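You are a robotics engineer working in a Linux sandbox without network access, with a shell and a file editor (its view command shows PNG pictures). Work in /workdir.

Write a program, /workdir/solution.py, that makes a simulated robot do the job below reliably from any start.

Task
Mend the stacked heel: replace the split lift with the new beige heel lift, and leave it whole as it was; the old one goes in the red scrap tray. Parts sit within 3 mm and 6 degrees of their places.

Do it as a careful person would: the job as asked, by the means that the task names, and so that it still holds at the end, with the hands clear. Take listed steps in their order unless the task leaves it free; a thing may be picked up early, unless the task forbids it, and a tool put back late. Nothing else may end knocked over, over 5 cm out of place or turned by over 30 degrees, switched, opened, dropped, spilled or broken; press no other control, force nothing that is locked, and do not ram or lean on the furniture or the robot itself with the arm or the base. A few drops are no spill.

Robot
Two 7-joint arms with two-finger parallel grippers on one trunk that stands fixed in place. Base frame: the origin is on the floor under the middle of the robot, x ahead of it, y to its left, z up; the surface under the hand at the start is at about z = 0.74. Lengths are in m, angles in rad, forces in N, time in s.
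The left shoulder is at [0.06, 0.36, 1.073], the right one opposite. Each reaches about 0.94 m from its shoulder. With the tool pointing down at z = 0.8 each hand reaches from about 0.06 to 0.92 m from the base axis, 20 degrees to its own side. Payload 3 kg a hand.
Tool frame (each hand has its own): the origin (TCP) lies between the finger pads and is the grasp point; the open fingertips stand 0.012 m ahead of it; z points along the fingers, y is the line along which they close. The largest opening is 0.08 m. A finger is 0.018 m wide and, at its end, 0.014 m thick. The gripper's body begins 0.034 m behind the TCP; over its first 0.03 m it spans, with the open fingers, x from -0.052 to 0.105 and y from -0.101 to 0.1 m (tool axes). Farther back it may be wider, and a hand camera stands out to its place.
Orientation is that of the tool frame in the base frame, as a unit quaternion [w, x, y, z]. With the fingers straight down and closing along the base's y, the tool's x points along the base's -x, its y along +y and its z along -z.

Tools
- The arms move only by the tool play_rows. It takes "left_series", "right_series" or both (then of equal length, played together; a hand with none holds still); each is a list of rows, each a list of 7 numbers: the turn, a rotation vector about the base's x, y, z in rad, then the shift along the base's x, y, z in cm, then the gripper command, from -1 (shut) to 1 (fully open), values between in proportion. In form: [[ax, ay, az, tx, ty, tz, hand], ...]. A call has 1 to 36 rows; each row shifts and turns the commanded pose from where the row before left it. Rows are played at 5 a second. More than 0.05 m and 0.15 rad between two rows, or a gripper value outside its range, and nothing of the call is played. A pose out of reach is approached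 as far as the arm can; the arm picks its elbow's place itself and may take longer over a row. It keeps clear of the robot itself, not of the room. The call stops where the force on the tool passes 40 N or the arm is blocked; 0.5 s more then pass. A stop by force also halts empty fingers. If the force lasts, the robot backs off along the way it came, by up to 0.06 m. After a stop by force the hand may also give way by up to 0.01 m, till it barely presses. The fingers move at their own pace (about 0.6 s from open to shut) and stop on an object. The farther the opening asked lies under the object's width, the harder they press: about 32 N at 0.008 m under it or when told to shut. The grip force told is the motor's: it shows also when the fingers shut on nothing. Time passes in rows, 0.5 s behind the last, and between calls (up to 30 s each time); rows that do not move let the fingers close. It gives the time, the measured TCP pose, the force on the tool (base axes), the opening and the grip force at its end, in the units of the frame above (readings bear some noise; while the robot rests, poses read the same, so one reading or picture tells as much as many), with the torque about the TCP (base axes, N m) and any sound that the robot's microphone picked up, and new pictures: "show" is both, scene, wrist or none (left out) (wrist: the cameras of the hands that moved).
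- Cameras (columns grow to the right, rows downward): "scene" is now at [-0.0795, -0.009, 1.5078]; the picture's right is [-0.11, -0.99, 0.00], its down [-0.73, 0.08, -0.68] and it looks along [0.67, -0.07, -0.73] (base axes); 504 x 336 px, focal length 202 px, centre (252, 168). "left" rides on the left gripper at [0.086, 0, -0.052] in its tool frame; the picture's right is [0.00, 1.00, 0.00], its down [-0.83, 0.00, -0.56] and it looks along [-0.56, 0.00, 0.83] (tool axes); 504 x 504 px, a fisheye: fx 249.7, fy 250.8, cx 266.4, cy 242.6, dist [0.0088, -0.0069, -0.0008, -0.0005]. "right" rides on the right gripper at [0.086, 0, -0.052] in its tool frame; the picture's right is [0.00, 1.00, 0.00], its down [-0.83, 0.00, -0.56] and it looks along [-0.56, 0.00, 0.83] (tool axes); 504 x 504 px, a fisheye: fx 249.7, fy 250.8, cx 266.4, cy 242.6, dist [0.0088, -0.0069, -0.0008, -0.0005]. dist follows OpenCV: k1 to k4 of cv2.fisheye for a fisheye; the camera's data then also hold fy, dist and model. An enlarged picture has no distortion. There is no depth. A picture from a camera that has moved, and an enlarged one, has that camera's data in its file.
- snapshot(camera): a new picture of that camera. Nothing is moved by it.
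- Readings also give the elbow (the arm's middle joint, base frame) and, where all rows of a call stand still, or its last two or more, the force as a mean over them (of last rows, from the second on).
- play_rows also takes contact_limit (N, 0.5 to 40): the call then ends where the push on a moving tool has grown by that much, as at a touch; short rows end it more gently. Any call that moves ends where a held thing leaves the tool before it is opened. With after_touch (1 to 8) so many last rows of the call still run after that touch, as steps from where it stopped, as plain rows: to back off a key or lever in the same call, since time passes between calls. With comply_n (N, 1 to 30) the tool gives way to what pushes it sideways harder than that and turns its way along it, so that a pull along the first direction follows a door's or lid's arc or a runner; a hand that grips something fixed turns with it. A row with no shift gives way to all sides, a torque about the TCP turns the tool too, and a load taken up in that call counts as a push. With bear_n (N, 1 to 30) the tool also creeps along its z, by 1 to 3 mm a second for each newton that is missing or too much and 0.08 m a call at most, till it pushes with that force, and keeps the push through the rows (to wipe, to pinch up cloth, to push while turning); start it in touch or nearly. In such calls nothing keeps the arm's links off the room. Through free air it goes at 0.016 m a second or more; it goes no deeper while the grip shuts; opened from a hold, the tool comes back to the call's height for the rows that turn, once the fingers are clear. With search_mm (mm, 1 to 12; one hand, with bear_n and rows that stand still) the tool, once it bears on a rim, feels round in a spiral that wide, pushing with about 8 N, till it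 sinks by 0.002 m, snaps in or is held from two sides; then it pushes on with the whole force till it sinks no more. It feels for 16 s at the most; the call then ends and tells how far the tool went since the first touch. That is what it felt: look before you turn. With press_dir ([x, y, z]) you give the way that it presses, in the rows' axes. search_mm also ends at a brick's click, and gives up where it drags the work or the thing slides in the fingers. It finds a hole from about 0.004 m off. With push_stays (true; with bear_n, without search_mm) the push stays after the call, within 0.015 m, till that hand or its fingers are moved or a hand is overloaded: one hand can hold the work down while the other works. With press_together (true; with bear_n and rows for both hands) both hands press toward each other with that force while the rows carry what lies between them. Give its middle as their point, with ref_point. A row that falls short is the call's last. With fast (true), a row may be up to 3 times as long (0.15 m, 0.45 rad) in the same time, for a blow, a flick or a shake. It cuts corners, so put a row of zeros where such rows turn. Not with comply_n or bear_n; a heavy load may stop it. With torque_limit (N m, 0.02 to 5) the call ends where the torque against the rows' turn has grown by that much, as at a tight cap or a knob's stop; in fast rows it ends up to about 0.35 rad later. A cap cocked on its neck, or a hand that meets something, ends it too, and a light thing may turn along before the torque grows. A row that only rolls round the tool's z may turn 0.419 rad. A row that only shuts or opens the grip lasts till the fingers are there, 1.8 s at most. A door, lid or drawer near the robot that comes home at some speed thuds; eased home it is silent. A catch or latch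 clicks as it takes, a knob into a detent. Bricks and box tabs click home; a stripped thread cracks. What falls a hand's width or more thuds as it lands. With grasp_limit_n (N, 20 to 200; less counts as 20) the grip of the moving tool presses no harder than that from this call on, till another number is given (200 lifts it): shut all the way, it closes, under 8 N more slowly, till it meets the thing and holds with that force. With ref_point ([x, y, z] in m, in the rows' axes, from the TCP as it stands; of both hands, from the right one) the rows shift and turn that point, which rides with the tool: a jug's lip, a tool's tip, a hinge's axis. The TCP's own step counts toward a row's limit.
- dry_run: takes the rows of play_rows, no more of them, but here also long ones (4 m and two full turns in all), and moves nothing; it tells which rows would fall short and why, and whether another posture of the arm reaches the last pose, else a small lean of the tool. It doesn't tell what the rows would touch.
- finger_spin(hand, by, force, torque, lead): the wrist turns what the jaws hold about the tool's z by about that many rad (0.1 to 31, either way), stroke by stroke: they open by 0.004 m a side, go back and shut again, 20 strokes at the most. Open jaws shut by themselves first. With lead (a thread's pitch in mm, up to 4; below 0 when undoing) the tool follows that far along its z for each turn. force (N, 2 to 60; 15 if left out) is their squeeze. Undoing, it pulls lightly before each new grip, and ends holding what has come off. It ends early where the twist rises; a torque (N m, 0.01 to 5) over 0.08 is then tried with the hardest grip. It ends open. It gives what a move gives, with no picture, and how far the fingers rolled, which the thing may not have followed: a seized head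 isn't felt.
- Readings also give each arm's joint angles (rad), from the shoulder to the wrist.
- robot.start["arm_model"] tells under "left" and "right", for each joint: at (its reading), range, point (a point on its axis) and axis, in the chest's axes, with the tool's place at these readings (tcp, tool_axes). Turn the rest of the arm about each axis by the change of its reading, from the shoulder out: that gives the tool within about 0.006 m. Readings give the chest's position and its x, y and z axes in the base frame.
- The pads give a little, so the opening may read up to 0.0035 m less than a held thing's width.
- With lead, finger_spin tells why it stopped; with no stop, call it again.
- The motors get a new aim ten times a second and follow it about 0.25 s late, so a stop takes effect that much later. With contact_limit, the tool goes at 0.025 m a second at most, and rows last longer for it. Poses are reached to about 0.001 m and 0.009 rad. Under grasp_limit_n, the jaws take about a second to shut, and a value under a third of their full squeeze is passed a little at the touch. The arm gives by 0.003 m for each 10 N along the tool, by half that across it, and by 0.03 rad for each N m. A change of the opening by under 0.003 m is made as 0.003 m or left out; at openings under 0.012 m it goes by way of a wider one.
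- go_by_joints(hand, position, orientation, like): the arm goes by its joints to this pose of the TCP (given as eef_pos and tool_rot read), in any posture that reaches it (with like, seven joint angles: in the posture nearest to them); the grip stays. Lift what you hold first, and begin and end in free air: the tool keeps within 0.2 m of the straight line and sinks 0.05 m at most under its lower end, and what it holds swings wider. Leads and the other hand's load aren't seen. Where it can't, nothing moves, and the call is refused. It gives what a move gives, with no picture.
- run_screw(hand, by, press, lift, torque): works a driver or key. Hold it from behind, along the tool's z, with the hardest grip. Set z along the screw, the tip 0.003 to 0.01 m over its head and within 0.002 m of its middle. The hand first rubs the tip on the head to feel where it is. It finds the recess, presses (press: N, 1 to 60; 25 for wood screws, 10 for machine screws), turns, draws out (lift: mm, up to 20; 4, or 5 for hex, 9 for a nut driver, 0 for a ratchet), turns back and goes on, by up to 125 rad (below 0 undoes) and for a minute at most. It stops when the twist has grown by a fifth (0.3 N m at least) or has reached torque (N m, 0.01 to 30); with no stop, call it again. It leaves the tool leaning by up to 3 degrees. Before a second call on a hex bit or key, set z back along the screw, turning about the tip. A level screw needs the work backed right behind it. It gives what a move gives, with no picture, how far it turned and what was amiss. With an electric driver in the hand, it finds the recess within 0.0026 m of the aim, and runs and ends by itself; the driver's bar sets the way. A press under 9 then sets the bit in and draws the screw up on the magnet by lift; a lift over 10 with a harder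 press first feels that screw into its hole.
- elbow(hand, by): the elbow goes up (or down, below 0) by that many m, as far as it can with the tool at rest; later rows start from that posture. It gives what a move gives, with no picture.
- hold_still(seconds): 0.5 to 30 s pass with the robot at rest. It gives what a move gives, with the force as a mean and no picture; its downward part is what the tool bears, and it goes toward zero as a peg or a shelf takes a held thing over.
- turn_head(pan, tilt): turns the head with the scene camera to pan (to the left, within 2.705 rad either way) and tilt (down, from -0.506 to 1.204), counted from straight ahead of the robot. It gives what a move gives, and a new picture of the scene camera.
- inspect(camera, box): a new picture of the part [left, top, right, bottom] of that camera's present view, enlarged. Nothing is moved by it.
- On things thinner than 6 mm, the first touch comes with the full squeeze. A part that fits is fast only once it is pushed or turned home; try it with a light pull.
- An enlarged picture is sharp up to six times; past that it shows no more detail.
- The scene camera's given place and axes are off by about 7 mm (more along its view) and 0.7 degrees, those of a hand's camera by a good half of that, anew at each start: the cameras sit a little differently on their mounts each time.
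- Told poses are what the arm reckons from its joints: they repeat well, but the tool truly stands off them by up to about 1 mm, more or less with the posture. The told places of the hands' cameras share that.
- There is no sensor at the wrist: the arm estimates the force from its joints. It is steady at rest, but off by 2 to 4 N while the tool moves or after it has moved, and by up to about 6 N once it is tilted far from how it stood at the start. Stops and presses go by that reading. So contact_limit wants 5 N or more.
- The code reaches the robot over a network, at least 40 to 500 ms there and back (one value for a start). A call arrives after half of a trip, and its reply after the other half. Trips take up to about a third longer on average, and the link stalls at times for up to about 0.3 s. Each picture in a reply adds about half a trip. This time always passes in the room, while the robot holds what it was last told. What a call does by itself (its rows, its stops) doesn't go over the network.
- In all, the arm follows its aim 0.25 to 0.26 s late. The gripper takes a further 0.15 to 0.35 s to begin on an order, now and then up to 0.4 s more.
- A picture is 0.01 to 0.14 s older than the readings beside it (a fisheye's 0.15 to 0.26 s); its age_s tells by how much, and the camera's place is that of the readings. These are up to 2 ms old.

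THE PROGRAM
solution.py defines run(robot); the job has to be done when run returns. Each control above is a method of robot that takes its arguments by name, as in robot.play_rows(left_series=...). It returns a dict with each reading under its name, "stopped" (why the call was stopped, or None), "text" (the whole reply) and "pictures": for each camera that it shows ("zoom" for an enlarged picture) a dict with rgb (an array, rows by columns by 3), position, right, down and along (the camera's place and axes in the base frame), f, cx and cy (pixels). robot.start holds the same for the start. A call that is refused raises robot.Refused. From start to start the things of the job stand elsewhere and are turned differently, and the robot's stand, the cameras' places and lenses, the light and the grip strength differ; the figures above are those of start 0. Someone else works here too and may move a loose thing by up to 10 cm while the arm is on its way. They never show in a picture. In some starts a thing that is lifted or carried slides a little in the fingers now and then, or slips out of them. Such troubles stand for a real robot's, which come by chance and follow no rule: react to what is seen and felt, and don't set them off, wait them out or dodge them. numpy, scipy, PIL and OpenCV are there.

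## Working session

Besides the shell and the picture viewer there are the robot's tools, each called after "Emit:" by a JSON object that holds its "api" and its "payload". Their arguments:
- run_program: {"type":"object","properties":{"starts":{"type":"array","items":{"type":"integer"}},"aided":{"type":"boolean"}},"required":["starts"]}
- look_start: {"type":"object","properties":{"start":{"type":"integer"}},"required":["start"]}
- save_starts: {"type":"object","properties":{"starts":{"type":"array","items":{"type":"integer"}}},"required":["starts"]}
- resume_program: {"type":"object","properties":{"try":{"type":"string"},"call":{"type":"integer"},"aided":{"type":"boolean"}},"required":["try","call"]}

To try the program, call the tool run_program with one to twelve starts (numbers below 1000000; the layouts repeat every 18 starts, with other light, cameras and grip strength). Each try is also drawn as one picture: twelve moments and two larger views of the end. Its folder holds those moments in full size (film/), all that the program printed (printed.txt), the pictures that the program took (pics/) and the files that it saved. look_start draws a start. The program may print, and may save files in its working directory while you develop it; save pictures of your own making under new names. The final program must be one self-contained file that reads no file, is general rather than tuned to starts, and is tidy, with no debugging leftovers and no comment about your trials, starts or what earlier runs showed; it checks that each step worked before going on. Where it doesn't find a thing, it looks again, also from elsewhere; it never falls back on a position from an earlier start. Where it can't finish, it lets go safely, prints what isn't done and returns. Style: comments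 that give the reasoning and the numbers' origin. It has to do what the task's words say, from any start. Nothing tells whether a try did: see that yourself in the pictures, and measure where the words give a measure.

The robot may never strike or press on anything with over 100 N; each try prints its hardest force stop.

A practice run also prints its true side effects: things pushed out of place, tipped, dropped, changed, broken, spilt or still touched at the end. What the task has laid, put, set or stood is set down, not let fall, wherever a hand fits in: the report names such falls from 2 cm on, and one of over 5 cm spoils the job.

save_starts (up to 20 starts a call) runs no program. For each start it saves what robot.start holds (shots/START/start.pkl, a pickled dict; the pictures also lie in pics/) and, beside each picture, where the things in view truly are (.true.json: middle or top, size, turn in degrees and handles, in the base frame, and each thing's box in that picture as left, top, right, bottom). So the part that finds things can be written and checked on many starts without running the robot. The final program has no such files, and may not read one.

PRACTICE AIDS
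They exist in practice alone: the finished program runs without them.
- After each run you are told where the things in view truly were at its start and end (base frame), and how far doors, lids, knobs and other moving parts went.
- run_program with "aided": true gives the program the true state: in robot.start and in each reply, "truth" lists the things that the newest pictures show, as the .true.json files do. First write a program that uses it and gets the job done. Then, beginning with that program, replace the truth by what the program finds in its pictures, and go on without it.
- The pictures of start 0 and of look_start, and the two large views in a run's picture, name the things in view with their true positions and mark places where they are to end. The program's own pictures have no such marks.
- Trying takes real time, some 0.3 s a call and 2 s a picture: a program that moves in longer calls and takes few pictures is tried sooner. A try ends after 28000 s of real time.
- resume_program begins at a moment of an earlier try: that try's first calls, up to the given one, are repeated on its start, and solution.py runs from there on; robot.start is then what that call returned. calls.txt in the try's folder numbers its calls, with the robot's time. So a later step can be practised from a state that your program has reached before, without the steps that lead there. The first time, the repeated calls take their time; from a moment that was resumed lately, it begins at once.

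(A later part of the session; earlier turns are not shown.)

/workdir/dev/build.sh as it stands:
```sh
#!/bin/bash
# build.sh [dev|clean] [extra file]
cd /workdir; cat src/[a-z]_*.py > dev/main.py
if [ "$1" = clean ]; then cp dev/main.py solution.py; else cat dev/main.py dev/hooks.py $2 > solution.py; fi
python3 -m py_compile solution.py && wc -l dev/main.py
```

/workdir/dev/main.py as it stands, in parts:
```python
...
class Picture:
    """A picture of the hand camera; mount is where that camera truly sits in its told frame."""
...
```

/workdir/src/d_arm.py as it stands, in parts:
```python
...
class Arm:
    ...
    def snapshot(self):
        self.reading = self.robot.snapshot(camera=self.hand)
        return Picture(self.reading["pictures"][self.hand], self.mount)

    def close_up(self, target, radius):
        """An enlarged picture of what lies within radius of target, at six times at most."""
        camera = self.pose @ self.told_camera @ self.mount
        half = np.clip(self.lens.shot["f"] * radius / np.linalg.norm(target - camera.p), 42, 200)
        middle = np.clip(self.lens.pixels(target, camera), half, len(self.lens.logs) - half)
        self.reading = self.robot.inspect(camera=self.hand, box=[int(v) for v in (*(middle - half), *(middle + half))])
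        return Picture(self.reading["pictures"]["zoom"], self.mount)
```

```bash
cd /workdir && cat src/e_job.py
```

```text
# ---------------------------------------------------------------- the job

# How far a part may be off a guess: shifts along and turns about its x, y and z.
UNCALIBRATED = (0.008, 0.008, 0.008, 0.008, 0.008, 0.12)
ON_PINS = (0.001, 0.001, 0.0002, 0.004, 0.004, 0.02)
FLAT = (0.004, 0.004, 0.0004, 0.008, 0.008, 0.15)
ASKEW = (0.005, 0.005, 0.010, 0.25, 0.25, 0.2)
IN_HAND = (0.003, 0.001, 0.0006, 0.01, 0.03, 0.04)
SLID = (0.008, 0.002, 0.004, 0.04, 0.25, 0.12)
SEEN = 0.45  # share of edges met: a plate gives 0.5 to 0.95, the bench's speckle up to 0.35

STANDOFF = 0.045  # from here the camera sees a whole part, and the fingers are clear of it
TOUCH_HEIGHT = 0.153  # of the TCP over the bench when shut fingers touch the top piece's ribs
ATTEMPTS = 8


class Job:
    def __init__(self, robot):
        self.robot, self.arm, self.scene = robot, Arm(robot, "right"), Scene()
        self.heel_sightings = []
        self.left_to_do = ["the heel isn't taken apart", "the split lift isn't in the tray",
                           "the heel isn't rebuilt with the new lift", "the top piece isn't pressed home"]

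    def run(self):
        self.clear_the_view()
        self.find_heel()
        self.calibrate()
        self.survey()
        self.search(NEW, self.scene.stand.p - [0.12, 0.05, 0])  # no heel is opened without its new lift
        for part in OLD_STACK[:0:-1]:
            self.transfer(part, self.park)
        self.left_to_do.pop(0)
        self.transfer(SPLIT, self.scrap)
        self.left_to_do.pop(0)
        for part in NEW_STACK:
            self.transfer(part, self.thread)
        self.left_to_do.pop(0)
        self.press_home()
        self.left_to_do.pop(0)

    def finish(self):
        """Sets down whatever is still held and lifts the hand clear."""
        arm = self.arm
        try:
            if arm.held:
                self.park(arm.held)
        except (Slipped, Blocked, Stuck):
            with suppress(Slipped):
                if arm.held:
                    arm.feel(arm.pose.at_height(self.scene.bench_z), 0.003)
            arm.let_go(0.014)
        arm.move(Pose([*arm.pose.p[:2], max(arm.pose.p[2], BENCH_Z + 0.31)], arm.pose.R), 0.02)

    # ------------------------------------------------------------ getting about

    def load(self):
        arm = self.arm
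        return arm.hold @ (outline(arm.held, 0.008)[0] - THICK * UP) if arm.held else ()

    def room(self, tools, solids):
        return self.scene.room(tools, max(self.arm.width, self.arm.opening), solids, self.load())

    def travel(self, goal):
        """Goes to goal by the lowest way that stays a centimetre clear, or as clear as its ends are."""
        here, solids = self.arm.pose, self.scene.solids()
        wanted = min(0.01, self.room([here, goal], solids) - 0.001)
        for height in (0.0, *(self.scene.bench_z + np.arange(0.1, 0.4, 0.03))):
            way = [here, *(end.at_height(height) for end in (here, goal) if end.p[2] < height), goal]
            if self.room([pose for leg in zip(way, way[1:]) for pose in between(*leg, 0.015)], solids) > wanted:
                break
        poses = [here] + [pose for leg in zip(way, way[1:]) for pose in between(*leg, 0.03)[1:]]
        if not self.arm.play(rows_along(poses + [goal] * 2, self.arm.opening)):
            raise Blocked

    def overlook(self, target, yaw):
        """Brings the camera about 0.3 m over target, higher where the leaflet is in the way."""
        place = target + yawed(yaw) @ [0.04, 0, 0]
        place[:2] = SHOULDER + unit(place[:2] - SHOULDER) * np.clip(radius_of(place), 0.35, 0.74)
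        for height in (0.24, 0.28, 0.32):
            tool = Pose([*place[:2], self.scene.bench_z + height], yawed(yaw) @ DOWN)
            if self.room([tool], self.scene.solids()) > 0.015:
                break
        self.travel(tool)
        return self.arm.snapshot()

    # ------------------------------------------------------------ the first look round

    def clear_the_view(self):
        left = Arm(self.robot, "left")
        left.move(left.pose.at_height(1.2))
        left.move(Pose([0.35, 0.55, 1.2], DOWN))
        self.arm.move(self.arm.pose.at_height(1.15))

    def fit(self, picture, plates, guess, spread):
        return fit_plates(picture, plates, self.scene.bench_tint, guess, spread)

    def find_heel(self):
        """Finds the stand's plate from high up and makes sure by the stack that stands over it."""
        arm, scene = self.arm, self.scene
        for x, y in ((0.58, -0.02), (0.54, 0.12), (0.66, -0.16), (0.72, 0.04), (0.48, -0.12)):
            # Going by joints keeps the shoulder from flipping where the upper arm passes the vertical.
            bearing = np.arctan2(y - SHOULDER[1], x - SHOULDER[0])
            qx, qy, qz, qw = Rotation.from_matrix(turn([0, 0.2, 0]) @ DOWN).as_quat()
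            try:
                arm.reading = self.robot.go_by_joints(hand="right", position=[x, y, 1.15], orientation=[qw, qx, qy, qz],
                                                      like=[bearing, 0.3, 0.0, 1.5, 0.0, 1.2, bearing])
            except self.robot.Refused:
                arm.move(Pose([x, y, 1.15], turn([0, 0.2, 0]) @ DOWN))
            arm.stay(2)
            picture = arm.snapshot()
            scene.bench_tint = bench_tint_in(picture)
            scene.stand = find_stand(picture, scene.bench_tint)
            if scene.stand is not None:
                top = scene.seat(len(OLD_STACK) - 1)
                arm.move(scene.stand @ Pose([-0.06, 0, HEEL_HEIGHT + 0.1], DOWN))
                pose, share = self.fit(arm.close_up(top.p, 0.06), OLD_STACK, top, UNCALIBRATED)
                if share > SEEN:
                    scene.stand = level([*pose.p[:2], BENCH_Z], pose.yaw)
                    return
                arm.move(arm.pose.at_height(1.15))
        raise Stuck("the heel wasn't found")

    def calibrate(self):
        """Works out the camera's mount from views all round the heel and a touch on its top."""
        arm, scene = self.arm, self.scene
        views, top = [], scene.seat(len(OLD_STACK) - 1)
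        for yaw, back, height in ((0.0, 0.06, 0.10), (1.4, 0.0, 0.035), (-0.8, 0.0, 0.035), (0.0, 0.0, 0.03),
                                  (0.7, 0.02, 0.05), (-0.4, 0.02, 0.06)):
            arm.move(top @ Pose(R=yawed(yaw)) @ Pose([-back, 0, height], DOWN))
            arm.stay(2)
            picture = arm.close_up(top.p - 1.5 * THICK * UP, 0.052)
            pose, share = self.fit(picture, OLD_STACK, top, UNCALIBRATED)
            if share > SEEN:
                views.append((picture, pose))
            if len(views) == 4:
                break
        if len(views) < 3:
            raise Stuck("the heel can't be seen well enough")
        _, top, _ = calibrated(views, top, 0.003)
        scene.stand = level([*top.p[:2], BENCH_Z], top.yaw)
        scene.stand = scene.stand.at_height(self.touch_top(0.012) - TOUCH_HEIGHT)
        arm.mount, top, _ = calibrated(views, scene.seat(len(OLD_STACK) - 1), 0.0002)
        scene.stand = level([*top.p[:2], scene.bench_z], top.yaw)

    def touch_top(self, doubt, force=None):
        """The TCP's height when the shut fingers touch the top piece, after pressing it with force."""
        arm = self.arm
        touch = self.scene.stand @ Pose([0, 0, TOUCH_HEIGHT], DOWN)
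        arm.move(backed(touch, 0.02))
        arm.grip(0.0)
        arm.move(backed(touch, doubt))
        if not arm.feel(backed(touch, -doubt), 0.001):
            raise Stuck("there is no top piece where the heel should be")
        if force:
            arm.stay(10, bear_n=force)
        height = arm.pose.p[2]
        arm.move(backed(touch, 0.02), 0.01)
        return height

    def survey(self):
        """Maps the bench from over the stand's near side, where the shoe hides neither leaflet nor tray."""
        arm, scene = self.arm, self.scene
        arm.grip(MAX_OPENING)
        arm.move(arm.pose.at_height(scene.bench_z + 0.3))
        for x, y in ((-0.02, 0.0), (0.08, -0.08), (-0.08, 0.06)):
            arm.move(scene.stand @ Pose([x, y, 0.37], DOWN))
            picture = arm.snapshot()
            scene.leaflet = scene.leaflet or find_leaflet(picture, scene.bench_tint, scene.stand)
            scene.tray = scene.tray or find_tray(picture, scene.bench_tint, scene.stand.p, 0.42)
            scene.bare = np.vstack([scene.bare, bare_places(picture, scene.bench_tint, scene.stand)])
            if scene.leaflet and scene.tray:
                return
        if scene.tray is None:
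            raise Stuck("the scrap tray wasn't found")

    # ------------------------------------------------------------ finding a loose part

    def measure(self, part, guess):
        """The pose of a loose part that lies near guess, from a close-up; or None."""
        scene = self.scene
        picture = self.arm.close_up(guess.p, 0.058)
        ground = scene.bench_z + (TRAY_FLOOR if scene.in_tray(guess) else 0.0) + THICK
        pose, share = None, 0.0
        if abs(guess.p[2] - ground) < 0.012:
            pose, share = self.fit(picture, [part], level([*guess.p[:2], ground], guess.yaw), FLAT)
        if share < 0.7:  # it may lie on something
            askew, askew_share = self.fit(picture, [part], guess, ASKEW)
            if askew_share > share + 0.1:
                pose, share = askew, askew_share
        return pose if share > SEEN and likeness(face_tint(picture, part, pose) - scene.bench_tint, part) > 0.2 else None

    def looks_like(self, picture, part, pose):
        """Whether, of all loose parts, this one's tint suits the place best. It needs the hand far off."""
        tint = face_tint(picture, part, pose) - self.scene.bench_tint
        return part is min([part, *self.scene.lying],
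                           key=lambda other: np.linalg.norm((tint - other.tint) / [0.05, 0.05, 0.18]))

    def search(self, part, near):
        """Looks for a loose part from over near, then from all round the stand, and notes where it lies."""
        scene = self.scene
        scene.lying.pop(part, None)
        places = [(near, 0.0), (near, 1.5)] + [(scene.stand @ [x, y, 0], yaw) for x, y, yaw in (
            (-0.16, -0.14, 0.0), (-0.16, 0.08, 0.0), (0.1, -0.16, 0.0), (0.05, -0.2, 1.5), (0.06, 0.1, 0.0),
            (0.22, -0.12, 0.0), (-0.26, 0.0, 1.5), (0.0, 0.0, 3.0))]
        self.arm.grip(MAX_OPENING)
        for place, yaw in places:
            picture = self.overlook(np.array([*place[:2], scene.bench_z]), yaw)
            on_bench = np.array([*picture.camera.p[:2], scene.bench_z + THICK]) + yawed(yaw) @ [0.06, 0, 0]
            guesses = spot_plates(picture, part, scene.bench_tint, on_bench, 0.24)[:3]
            if NEW in scene.lying or len(scene.stack) < len(OLD_STACK):  # only a fall leaves one on the shoe
                guesses += spot_plates(picture, part, scene.bench_tint, scene.stand @ [0.06, 0, 0.13], 0.12)[:2]
            for guess in guesses:
                if not self.looks_like(picture, part, guess) or (guess.p[2] < scene.bench_z + 0.05
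                                                                 and scene.hides(picture.camera.p, guess.p)):
                    continue
                pose = self.measure(part, guess)
                if pose is not None:
                    scene.lying[part] = pose
                    return
        raise Stuck(f"the {part.name} wasn't found")

    # ------------------------------------------------------------ taking hold

    def transfer(self, part, deliver):
        """Takes a part from wherever it is and delivers it; after a mishap it finds it and starts anew."""
        arm, scene = self.arm, self.scene
        for _ in range(ATTEMPTS):
            try:
                if arm.held or (self.take_off(part) if part in scene.stack else self.pick_up(part)):
                    if deliver(part):
                        return
            except Slipped:
                print(f"The {part.name} slipped out of the fingers; looking for it.")
                self.after_slip(part)
            except Blocked:
                print(f"The hand met something on its way with the {part.name}; backing off.")
                with suppress(Slipped):
                    arm.move(arm.pose.shifted(0.04 * UP), 0.01)
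        raise Stuck(f"the {part.name} couldn't be brought to its place")

    def after_slip(self, part):
        arm, scene = self.arm, self.scene
        arm.held = arm.hold = None
        place = arm.pose.p
        arm.move(arm.pose.shifted(0.03 * UP), 0.01)
        if np.linalg.norm(scene.stand.local(place)[:2]) < 0.012 and self.is_seated(part):
            scene.stack.append(part)
        else:
            self.search(part, place)

    def close_on(self, part, pose, span):
        """Shuts the fingers on a part at pose; the opening tells whether that is what they hold."""
        arm = self.arm
        opening = arm.opening
        arm.grip(0.0)
        if not -0.0045 < arm.width - span < 0.0015:  # the pads give by up to 3.5 mm
            arm.grip(opening)
            return False
        hold = arm.pose.inverse() @ pose
        arm.held, arm.hold = part, hold.shifted([0, -hold.p[1], 0])
        return True

    def take_off(self, part):
        """Draws the uppermost plate straight up off the pins."""
        arm, scene = self.arm, self.scene
        seat = scene.seat(len(scene.stack) - 1)
        arm.grip(part.width + 0.018)
        self.travel(self.over_pins(PLAIN.inverse(), 0.012))
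        arm.move(backed(seat @ PLAIN, 0.01), 0.01)
        if arm.feel(seat @ PLAIN):
            raise Blocked
        arm.settle(seat @ PLAIN, 0.002)
        # Seen from here the plate looks as it will in the fingers, so the camera's errors are the same
        # for the pins' place now and for the held plate's later, and they drop out of the aim.
        pose, share = self.fit(arm.close_up(seat.p - THICK * UP, 0.042), scene.stack, seat, ON_PINS)
        if share > 0.9 * SEEN:
            self.heel_sightings.append([*pose.p[:2], pose.yaw])
            x, y, yaw = np.median(self.heel_sightings, 0)
            scene.stand = level([x, y, scene.bench_z], yaw)
        if not self.close_on(part, scene.seat(len(scene.stack) - 1), part.width):
            return False
        scene.stack.pop()
        # A push fit lets go only once the arm has stretched, by 3 mm for each 10 N, so the pull is slow.
        if not arm.move(arm.pose.shifted(0.016 * UP), 0.0012):
            arm.let_go(0.018)
            scene.stack.append(part)
            return False
        arm.move(arm.pose.at_height(self.over_pins(arm.hold, 0.014).p[2]), 0.005)
        return True

    def plan_grasp(self, part, pose):
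        """The best grasp for which the hand has room, on its way in too, and reach; or None."""
        solids, asked = self.scene.solids(part), 0
        for grasp in grasps_for(part):
            tool = pose @ grasp.tool
            way_in = [backed(tool, by) for by in (0, 0.012, 0.025, STANDOFF)]
            if wrist_allows(tool) and all(self.scene.room([p], grasp.opening, solids) > 0 for p in way_in):
                if self.arm.reaches(way_in[-1], tool):
                    return grasp
                asked += 1
                if asked == 12:
                    break
        return None

    def pick_up(self, part):
        """Picks up a loose part, looking again from close by, since it may have been moved meanwhile."""
        arm, scene = self.arm, self.scene
        pose = scene.lying[part]
        grasp = self.plan_grasp(part, pose)
        if grasp is None:
            self.drag(part, pose)
            return False
        arm.grip(grasp.opening)
        self.travel(backed(pose @ grasp.tool, STANDOFF))
        seen = self.measure(part, pose)
        if seen is None:
            print(f"The {part.name} isn't where it was; looking for it.")
            self.search(part, pose.p)
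            return False
        scene.lying[part] = seen
        tool = seen @ grasp.tool
        if np.linalg.norm(seen.p - pose.p) > 0.015 or scene.room([tool], grasp.opening, scene.solids(part)) < -0.001:
            return False
        arm.settle(backed(tool, 0.016), 0.01)
        arm.feel(tool, 0.002)
        if np.linalg.norm(arm.pose.p - tool.p) > 0.0025 or not self.close_on(
                part, seen, np.ptp((grasp.tool.local(outline(part, 0.002)[0]))[:, 1])):
            arm.move(backed(tool, STANDOFF), 0.01)
            return False
        del scene.lying[part]
        arm.move(arm.pose.shifted(STANDOFF * unit(UP - tool.R[:, 2])), 0.01)
        return True

    def drag(self, part, pose):
        raise Stuck(f"there is no room to take the {part.name}")

    # ------------------------------------------------------------ putting down

    def set_down(self, part, tool):
        """Lowers the held part till it touches, lets go, backs off and notes how it lies."""
        arm = self.arm
        arm.settle(tool.shifted(0.012 * UP), 0.01)
        arm.feel(tool.shifted(-0.006 * UP), 0.0012)
        pose = arm.pose @ arm.hold
        self.scene.lying[part] = level(pose.p, pose.yaw)
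        arm.let_go(0.007)
        arm.move(arm.pose.shifted(STANDOFF * unit(UP - arm.pose.R[:, 2])), 0.01)
        seen = self.measure(part, self.scene.lying[part])
        if seen is None:
            self.search(part, pose.p)
        else:
            self.scene.lying[part] = seen

    def parking_place(self):
        """Where the held part is to lie: on bare bench, where the plain grasp can take it again.

        It is best near the heel, off the way to the tray, and where no other part lies on the way to it.
        """
        arm, scene = self.arm, self.scene
        places = scene.bare[(radius_of(scene.bare) > 0.33) & (radius_of(scene.bare) < 0.72)]
        heel = scene.stand.p[:2]

        def off_way(points, goals):
            way = goals - heel
            share = np.clip(((points - heel) * way).sum(-1) / (way * way).sum(-1), 0, 1)
            return np.linalg.norm(points - heel - share[..., None] * way, axis=-1)

        costs = np.abs(np.linalg.norm(places[:, :2] - heel, axis=1) - 0.19)
        costs += 3 * np.maximum(0.15 - off_way(places[:, :2], scene.tray.p[:2]), 0)
        for other in (pose.p[:2] for pose in scene.lying.values()):
            costs += np.where(np.linalg.norm(places[:, :2] - other, axis=1) < 0.088, np.inf, 0)
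            costs += 2 * np.maximum(0.07 - np.minimum(off_way(other, places[:, :2]), off_way(places[:, :2], other)), 0)
        solids = scene.solids()
        turns = (0.0, 0.5, -0.5, 1.0, 1.57, 2.3, 3.0)
        options = [(cost + 0.04 * abs(by), place, by) for cost, place in zip(costs, places) for by in turns
                   if np.isfinite(cost)]
        for _, place, by in sorted(options, key=lambda option: option[0]):
            pose = level([*place[:2], scene.bench_z + THICK], scene.stand.yaw + by)
            tool, plain = pose @ arm.hold.inverse(), pose @ PLAIN
            # Checked 12 mm up, the room is that beside the hand and not the bench under its fingertips.
            if (wrist_allows(tool) and wrist_allows(plain)
                    and scene.room([plain.shifted(0.012 * UP)], MAX_OPENING, solids) > 0.012
                    and scene.room([tool.shifted(0.006 * UP)], arm.width + 0.01, solids) > 0):
                return tool
        raise Stuck("there is no free place on the bench")

    def park(self, part):
        tool = self.parking_place()
        self.travel(tool.shifted(STANDOFF * UP))
        self.set_down(part, tool)
        return True

    def tray_place(self):
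        """The tool's pose for laying the held part in the tray. A far tray takes a leaning hand."""
        arm, scene = self.arm, self.scene
        solids, load = scene.solids(), self.load()
        lean_axis = np.cross(unit(np.append(scene.tray.p[:2] - SHOULDER, 0)), UP)
        for lean in (0.0, 0.1, 0.2, 0.3, 0.4, 0.5):
            options = []
            for yaw, x, y in product(np.arange(-1, 3.3, np.pi / 8), (0, -0.006, -0.015, 0.006), (0, -0.008, 0.008)):
                pose = Pose(scene.tray @ [x, y, TRAY_FLOOR], turn(lean * lean_axis) @ yawed(scene.tray.yaw + yaw))
                tool = pose @ arm.hold.inverse()
                lowest = (tool @ np.vstack([finger_points(arm.width + 0.007), load]))[:, 2].min()
                tool = tool.shifted((scene.bench_z + TRAY_FLOOR - lowest) * UP)
                if wrist_allows(tool):
                    way_in = [tool.shifted(by * UP) for by in (0.002, 0.04)]
                    sides = [solid for solid in solids if solid.frame.p[2] > scene.bench_z]
                    options.append((scene.room(way_in, arm.width + 0.007, sides, load) - 0.05 * np.hypot(x, y), tool))
            room, tool = max(options, key=lambda option: option[0])
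            if room > -0.001 and arm.reaches(tool.shifted(0.09 * UP), tool.shifted([0.01, 0, -0.005])):
                return tool
        raise Stuck("the scrap tray is out of reach")

    def scrap(self, part):
        """Lays the held part in the tray, which is loose and so is looked at again from close by."""
        arm, scene = self.arm, self.scene
        for _ in range(3):
            tool = self.tray_place()
            self.travel(tool.shifted(0.09 * UP))
            known = scene.tray
            tray = find_tray(arm.snapshot(), scene.bench_tint, known.p, 0.2)
            for yaw in (0.0, 1.5):
                tray = tray or find_tray(self.overlook(known.p, yaw), scene.bench_tint, known.p, 0.25)
            if tray is None:
                raise Stuck("the scrap tray wasn't found")
            scene.tray = tray
            if np.linalg.norm(tray.p - known.p) < 0.012 and np.linalg.norm(arm.pose.p[:2] - tool.p[:2]) < 0.01:
                break
        tool = self.tray_place()
        self.travel(tool.shifted(STANDOFF * UP))
        self.set_down(part, tool)
        return scene.in_tray(scene.lying[part])

    # ------------------------------------------------------------ rebuilding

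    def over_pins(self, hold, gap):
        """The tool's pose that holds a plate square over the pins, its underside gap above their tips."""
        return self.scene.stand @ Pose([0, 0, PIN_HEIGHT + THICK + gap]) @ hold.inverse()

    def look_in_hand(self):
        """Measures how the held part lies in the fingers, and tells whether it could."""
        arm = self.arm
        picture = arm.close_up(arm.pose @ arm.hold.p, 0.045)
        guess = arm.pose @ arm.hold
        pose, share = self.fit(picture, [arm.held], guess, IN_HAND)
        if share < 0.6:
            slid, slid_share = self.fit(picture, [arm.held], guess, SLID)
            if slid_share > share + 0.1:
                pose, share = slid, slid_share
        if share > 0.9 * SEEN:
            arm.hold = arm.pose.inverse() @ pose
        return share > 0.9 * SEEN

    def holds_plainly(self):
        off = self.arm.hold.inverse() @ PLAIN.inverse()
        return np.linalg.norm(turn_vector(off.R)) < 0.15 and np.all(np.abs(off.p) < [0.014, 0.004, 0.004])

    def thread(self, part):
        """Lowers the held part over the pins onto the stack. One held awry is set down and taken anew."""
        arm, scene = self.arm, self.scene
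        if self.holds_plainly():
            self.travel(self.over_pins(arm.hold, 0.014))
        if not (self.holds_plainly() and self.look_in_hand() and self.holds_plainly()):
            self.park(part)
            return False
        seated = scene.seat(len(scene.stack)) @ arm.hold.inverse()
        allowed = 0.003 if part is TOP else 0.0015  # the top piece's last 1.5 mm take a press
        arm.settle(self.over_pins(arm.hold, 0.004), 0.005)
        arm.feel(seated.shifted(-0.003 * UP))
        if arm.pose.p[2] - seated.p[2] > allowed:
            arm.stay(2, bear_n=8, search_mm=4)  # it stands on the pins' tips: feel round for them
        if arm.pose.p[2] - seated.p[2] > allowed:
            arm.move(arm.pose.at_height(self.over_pins(arm.hold, 0.014).p[2]), 0.003)
            self.park(part)
            return False
        if part is TOP:
            arm.stay(8, bear_n=25)
        arm.let_go(0.012)
        arm.move(arm.pose.at_height(self.over_pins(PLAIN.inverse(), 0.014).p[2]), 0.01)
        if self.is_seated(part):
            scene.stack.append(part)
            return True
        self.search(part, scene.stand.p)
        return False

    def is_seated(self, part):
        """Whether a look from behind the heel shows the part lying squarely on the stack."""
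        arm, scene = self.arm, self.scene
        seat = scene.seat(len(scene.stack))
        arm.grip(MAX_OPENING)
        arm.move(scene.stand @ Pose([-0.01, 0, PIN_HEIGHT + 0.035], DOWN))
        picture = arm.close_up(seat.p, 0.05)
        pose, share = self.fit(picture, [part], seat, (0.0015, 0.0015, 0.001, 0.01, 0.01, 0.03))
        return (share > 0.9 * SEEN and np.linalg.norm(pose.p - seat.p) < 0.003
                and likeness(face_tint(picture, part, pose) - scene.bench_tint, part) > 0.2)

    def press_home(self):
        """Presses the top piece with the shut fingers till it feels as low as it did at the start."""
        for force in (25, 30, 30):
            self.touch_top(0.006, force)
            if self.touch_top(0.004) - self.scene.bench_z < TOUCH_HEIGHT + 0.0008:
                return
        raise Stuck("the top piece stands proud")


def run(robot):
    job = Job(robot)
    try:
        job.run()
    except (Stuck, Blocked, robot.Refused) as trouble:
        print(f"Stopped: {str(trouble) or 'the hand is blocked'}. Not done: {'; '.join(job.left_to_do)}.")
    else:
        print("The heel is mended and the split lift lies in the scrap tray.")
    job.finish()
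```

```bash
cd /workdir && cat dev/hooks.py
```

```text
# ======== development logging only ========
import builtins, pickle, time, traceback
_log=open('log.txt','w')
def L(*a): builtins.print(*a,file=_log,flush=True)
def print(*a): builtins.print(*a); L('PRINT',*a)
_SZ={TOP:0.044,RED:0.047,CREAM:0.051,BROWN:0.055,NEW:0.059}
class _S: truth=[]; n=0; calls=0; depth=0; t=0; job=None
def _true(part):
    for t in _S.truth:
        if (part is SPLIT and t['name']=='split lift') or (part is TOP and t['name']=='rubber top piece') or (part not in(SPLIT,TOP) and t['name']=='heel lift' and abs(t['size'][0]-_SZ[part])<0.001): return t
def _f(x):
    if isinstance(x,Pose):
        if x.R[2,2]<-0.3: return 'T(%.4f %.4f %.4f y%.0f t%.0f)'%(*x.p,np.degrees(Pose(R=x.R@DOWN).yaw),180-np.degrees(x.tilt))
        return 'P(%.4f %.4f %.4f y%.1f t%.1f)'%(*x.p,np.degrees(x.yaw),np.degrees(x.tilt))
    if isinstance(x,Part): return x.name
    if isinstance(x,Grasp): return 'G(%s o%.3f)'%(_f(x.tool),x.opening)
    if isinstance(x,np.ndarray): return str(np.round(x,4))
    if isinstance(x,float): return '%.4f'%x
    if isinstance(x,(tuple,list)): return '('+', '.join(map(_f,x))+')'
    if isinstance(x,Picture) or callable(x): return ''
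    return str(x)
class _Proxy:
    def __init__(s,r): s.r=r; s.start=r.start; s.Refused=r.Refused; _S.truth=r.start.get('truth',[])
    def __getattr__(s,name):
        def call(**k):
            try: r=getattr(s.r,name)(**k)
            except s.r.Refused as e: L('REFUSED',name,e); raise
            _S.calls+=1; _S.t=r.get('t',_S.t)
            if r.get('pictures') and 'truth' in r: _S.truth=r['truth']
            ind='  '*_S.depth
            if name=='dry_run': L(ind+'dry',r['text'][:150].replace('\n',' '))
            elif name in('play_rows','go_by_joints'):
                h='left' if 'left_series' in k or k.get('hand')=='left' else 'right'
                o={a:b for a,b in k.items() if 'series' not in a and a not in('position','orientation','like','hand')}
                L(ind+'#%d t%.1f'%(_S.calls,r['t']),h[0],len(k.get(h+'_series',[])),o or '',_f(pose_in(r,h)),'w%.4f'%r[h+'_width'],'F',r[h+'_force'],'J',np.round(r[h+'_joint angles'],1).tolist() if len(k.get(h+'_series',[0]*9))>8 else '',('STOP '+r['stopped'][:110]) if r['stopped'] else '',r.get('heard') or '', r['text'][-200:].replace('\n',' ') if 'search_mm' in k else '')
            return r
        return call
_fit=fit_plates
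def fit_plates(picture,plates,bt,guess,spread):
    pose,q=_fit(picture,plates,bt,guess,spread); t=_true(plates[-1]); _S.n+=1; e=''
    if t:
        e='err %s yaw %.1f true tilt %s'%(np.round((pose@[0,0,-0.004]-t['centre'])*1e3,1),np.degrees(wrapped(pose.yaw-np.radians(t['yaw']))),t.get('tilt'))
    kind=[k for k,v in globals().items() if v is spread and k.isupper()]
    L('  '*_S.depth+'FIT%03d'%_S.n,plates[-1].name,len(plates),kind,_f(pose),'q%.2f'%q,e,'tint',np.round(face_tint(picture,plates[-1],pose)-bt,2))
    if _S.job: pickle.dump(dict(shot={k:(cv2.imencode('.png',v)[1] if k=='rgb' else v) for k,v in picture.shot.items()},camera=(picture.camera.p,picture.camera.R),plates=[p.name for p in plates],bt=bt,guess=(guess.p,guess.R),spread=spread,pose=(pose.p,pose.R),q=q,true=t),open('fit%03d.pkl'%_S.n,'wb'))
    return pose,q
def _wrap(f,name,method):
    def g(*a,**k):
        L('  '*_S.depth+'>'+name,*[_f(x) for x in a[method:]][:3 if method else 0]); _S.depth+=1
        try: r=f(*a,**k)
        finally: _S.depth-=1
        if r is not None and not isinstance(r,Picture): L('  '*_S.depth+'<'+name,_f(r)[:400])
        return r
    return g
for _n,_v in list(vars(Job).items()):
    if callable(_v) and _n not in('__init__','run','load','room','fit','over_pins','holds_plainly','travel'): setattr(Job,_n,_wrap(_v,_n,1))
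for _n in('find_stand','find_leaflet','find_tray','calibrated','spot_plates','find_border'): globals()[_n]=_wrap(globals()[_n],_n,0)
_init=Job.__init__
def _i(s,r): _init(s,r); _S.job=s
Job.__init__=_i
_run=run
def run(robot):
    p=_Proxy(robot); L('truth',[(t['name'],t.get('centre') or t.get('top'),t['yaw']) for t in _S.truth if t['name'] in('rubber top piece','heel leaflet','scrap tray') or (t['name']=='heel lift' and t['centre'][2]<0.8)])
    try: _run(p)
    except Exception: L(traceback.format_exc()); builtins.print(traceback.format_exc()[-600:])
    L('END calls',_S.calls,'t',_S.t)
```

```bash
cd /workdir && dev/build.sh dev && ls runs | tail -5
```

```text
1313 dev/main.py
009_start14
009_start2
009_start4
009_start7
009_start9
```

Emit:
{"api": "run_program", "payload": {"starts": [1], "aided": true}}

```text
start 1: the program ran to its end; ended at 11 s after 6 calls; force stops 0; side effects: none; picture: runs/010_start1/film.png
truly, at the start (base frame, m): heel lift middle [0.474, -0.152, 0.744], turned 30.0 degrees; heel lift middle [0.57, -0.08, 0.852], turned 0.0 degrees; heel lift middle [0.57, -0.08, 0.86], turned 0.0 degrees; heel lift middle [0.57, -0.08, 0.868], turned 0.0 degrees; rubber top piece middle [0.57, -0.08, 0.876], turned 0.0 degrees; split lift middle [0.57, -0.08, 0.844], turned 0.0 degrees; red scrap tray top [0.79, -0.23, 0.744], turned 0.0 degrees; heel leaflet middle [0.586, 0.127, 0.873], turned -10.0 degrees; scrap tray middle [0.79, -0.23, 0.755], turned 0.0 degrees
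truly, at the end (base frame, m): heel lift middle [0.474, -0.152, 0.744], turned 30.0 degrees; heel lift middle [0.57, -0.08, 0.852], turned 0.0 degrees; heel lift middle [0.57, -0.08, 0.86], turned 0.0 degrees; heel lift middle [0.57, -0.08, 0.868], turned 0.0 degrees; rubber top piece middle [0.57, -0.08, 0.876], turned 0.0 degrees; split lift middle [0.57, -0.08, 0.844], turned 0.0 degrees; red scrap tray top [0.79, -0.23, 0.744], turned 0.0 degrees; heel leaflet middle [0.586, 0.127, 0.873], turned -10.0 degrees
line 914, in find_heel
    arm.move(scene.stand @ Pose([-0.06, 0, HEEL_HEIGHT + 0.1], DOWN))
    ~~~~~~~~^^^^^^^^^^^^^^^^^^^^^^^^^^^^^^^^^^^^^^^^^^^^^^^^^^^^^^^^^
  File "solution.py", line 760, in move
    return self.play(rows_along(between(self.pose, goal, step) + [goal] * 2, self.opening), **options)
                                        ^^^^^^^^^
  File "solution.py", line 734, in pose
    return pose_in(self.reading, self.hand)
  File "solution.py", line 711, in pose_in
    w, x, y, z = reading[hand + "_tool_rot"]
                 ~~~~~~~^^^^^^^^^^^^^^^^^^^^
KeyError: 'right_tool_rot'
```

```bash
cd /workdir && python3 - <<'E'
import re
p='src/d_arm.py'; s=open(p).read()
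s=s.replace('''        self.reading = self.robot.snapshot(camera=self.hand)
        return Picture(self.reading["pictures"][self.hand], self.mount)
''','''        return Picture(self.robot.snapshot(camera=self.hand)["pictures"][self.hand], self.mount)
''')
s=s.replace('''        self.reading = self.robot.inspect(camera=self.hand, box=[int(v) for v in (*(middle - half), *(middle + half))])
        return Picture(self.reading["pictures"]["zoom"], self.mount)
''','''        box = [int(v) for v in (*(middle - half), *(middle + half))]
        return Picture(self.robot.inspect(camera=self.hand, box=box)["pictures"]["zoom"], self.mount)
''')
open(p,'w').write(s)
E
dev/build.sh dev; cat runs/010_start1/log.txt | head -30; cat runs/010_start1/calls.txt
```

```text
1312 dev/main.py
truth [('heel lift', [0.474, -0.152, 0.744], 30.0), ('rubber top piece', [0.57, -0.08, 0.876], 0.0), ('heel leaflet', [0.586, 0.127, 0.873], -10.0), ('scrap tray', [0.79, -0.23, 0.755], 0.0)]
>clear_the_view
  #1 t1.6 l 5  T(0.4059 0.0570 1.2002 y0 t0) w0.0801 F [0.4, 0.9, -1.0] J    
  #2 t5.4 l 15  T(0.3507 0.5496 1.2002 y0 t0) w0.0801 F [0.2, -0.4, -0.9] J [0.2, -0.8, -0.6, 2.3, -0.4, 1.6, -0.2]   
  #3 t7.1 r 5  T(0.5749 -0.3529 1.1501 y0 t0) w0.0801 F [-1.6, 1.0, 0.3] J    
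>find_heel
  #4 t9.1 r 0  T(0.5798 -0.0194 1.1498 y0 t11) w0.0801 F [0.1, 0.3, 0.9] J [0.4, 0.3, 0.2, 1.4, 0.1, 1.6, 0.6]   
  #5 t10.2 r 2  T(0.5796 -0.0201 1.1503 y0 t11) w0.0801 F [0.4, 0.4, 0.9] J    
  >find_stand
    >find_border
    <find_border (P(0.5677 -0.0801 0.7400 y1.1 t0.0), 0.7482988)
  <find_stand P(0.5677 -0.0801 0.7400 y1.1 t0.0)
Traceback (most recent call last):
  File "solution.py", line 1379, in run
    try: _run(p)
         ~~~~^^^
  File "solution.py", line 1308, in run
    job.run()
    ~~~~~~~^^
  File "solution.py", line 825, in run
    self.find_heel()
    ~~~~~~~~~~~~~~^^
  File "solution.py", line 1365, in g
    try: r=f(*a,**k)
           ~^^^^^^^^
  File "solution.py", line 914, in find_heel
    arm.move(scene.stand @ Pose([-0.06, 0, HEEL_HEIGHT + 0.1], DOWN))
    ~~~~~~~~^^^^^^^^^^^^^^^^^^^^^^^^^^^^^^^^^^^^^^^^^^^^^^^^^^^^^^^^^
  File "solution.py", line 760, in move
    return self.play(rows_along(between(self.pose, goal, step) + [goal] * 2, self.opening), **options)
1 1.6 s play_rows
2 5.4 s play_rows
3 7.1 s play_rows
4 9.1 s go_by_joints
5 10.2 s play_rows
6 10.4 s snapshot
```

Emit:
{"api": "run_program", "payload": {"starts": [1], "aided": true}}

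```text
start 1: the program ran to its end; ended at 444 s after 246 calls; force stops 0; side effects: none; picture: runs/011_start1/film.png
truly, at the start (base frame, m): heel lift middle [0.474, -0.152, 0.744], turned 30.0 degrees; heel lift middle [0.57, -0.08, 0.852], turned 0.0 degrees; heel lift middle [0.57, -0.08, 0.86], turned 0.0 degrees; heel lift middle [0.57, -0.08, 0.868], turned 0.0 degrees; rubber top piece middle [0.57, -0.08, 0.876], turned 0.0 degrees; split lift middle [0.57, -0.08, 0.844], turned 0.0 degrees; red scrap tray top [0.79, -0.23, 0.744], turned 0.0 degrees; heel leaflet middle [0.586, 0.127, 0.873], turned -10.0 degrees; scrap tray middle [0.79, -0.23, 0.755], turned 0.0 degrees
truly, at the end (base frame, m): heel lift middle [0.571, -0.08, 0.844], turned 0.0 degrees; heel lift middle [0.57, -0.08, 0.852], turned 0.0 degrees; heel lift middle [0.57, -0.079, 0.86], turned 0.0 degrees; heel lift middle [0.571, -0.079, 0.868], turned 0.0 degrees; rubber top piece middle [0.57, -0.08, 0.876], turned 0.0 degrees; split lift middle [0.79, -0.226, 0.748], turned 79.0 degrees; red scrap tray top [0.79, -0.23, 0.744], turned 0.0 degrees; heel leaflet middle [0.586, 0.127, 0.873], turned -10.0 degrees; scrap tray middle [0.79, -0.23, 0.755], turned 0.0 degrees
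The heel is mended and the split lift lies in the scrap tray.
```

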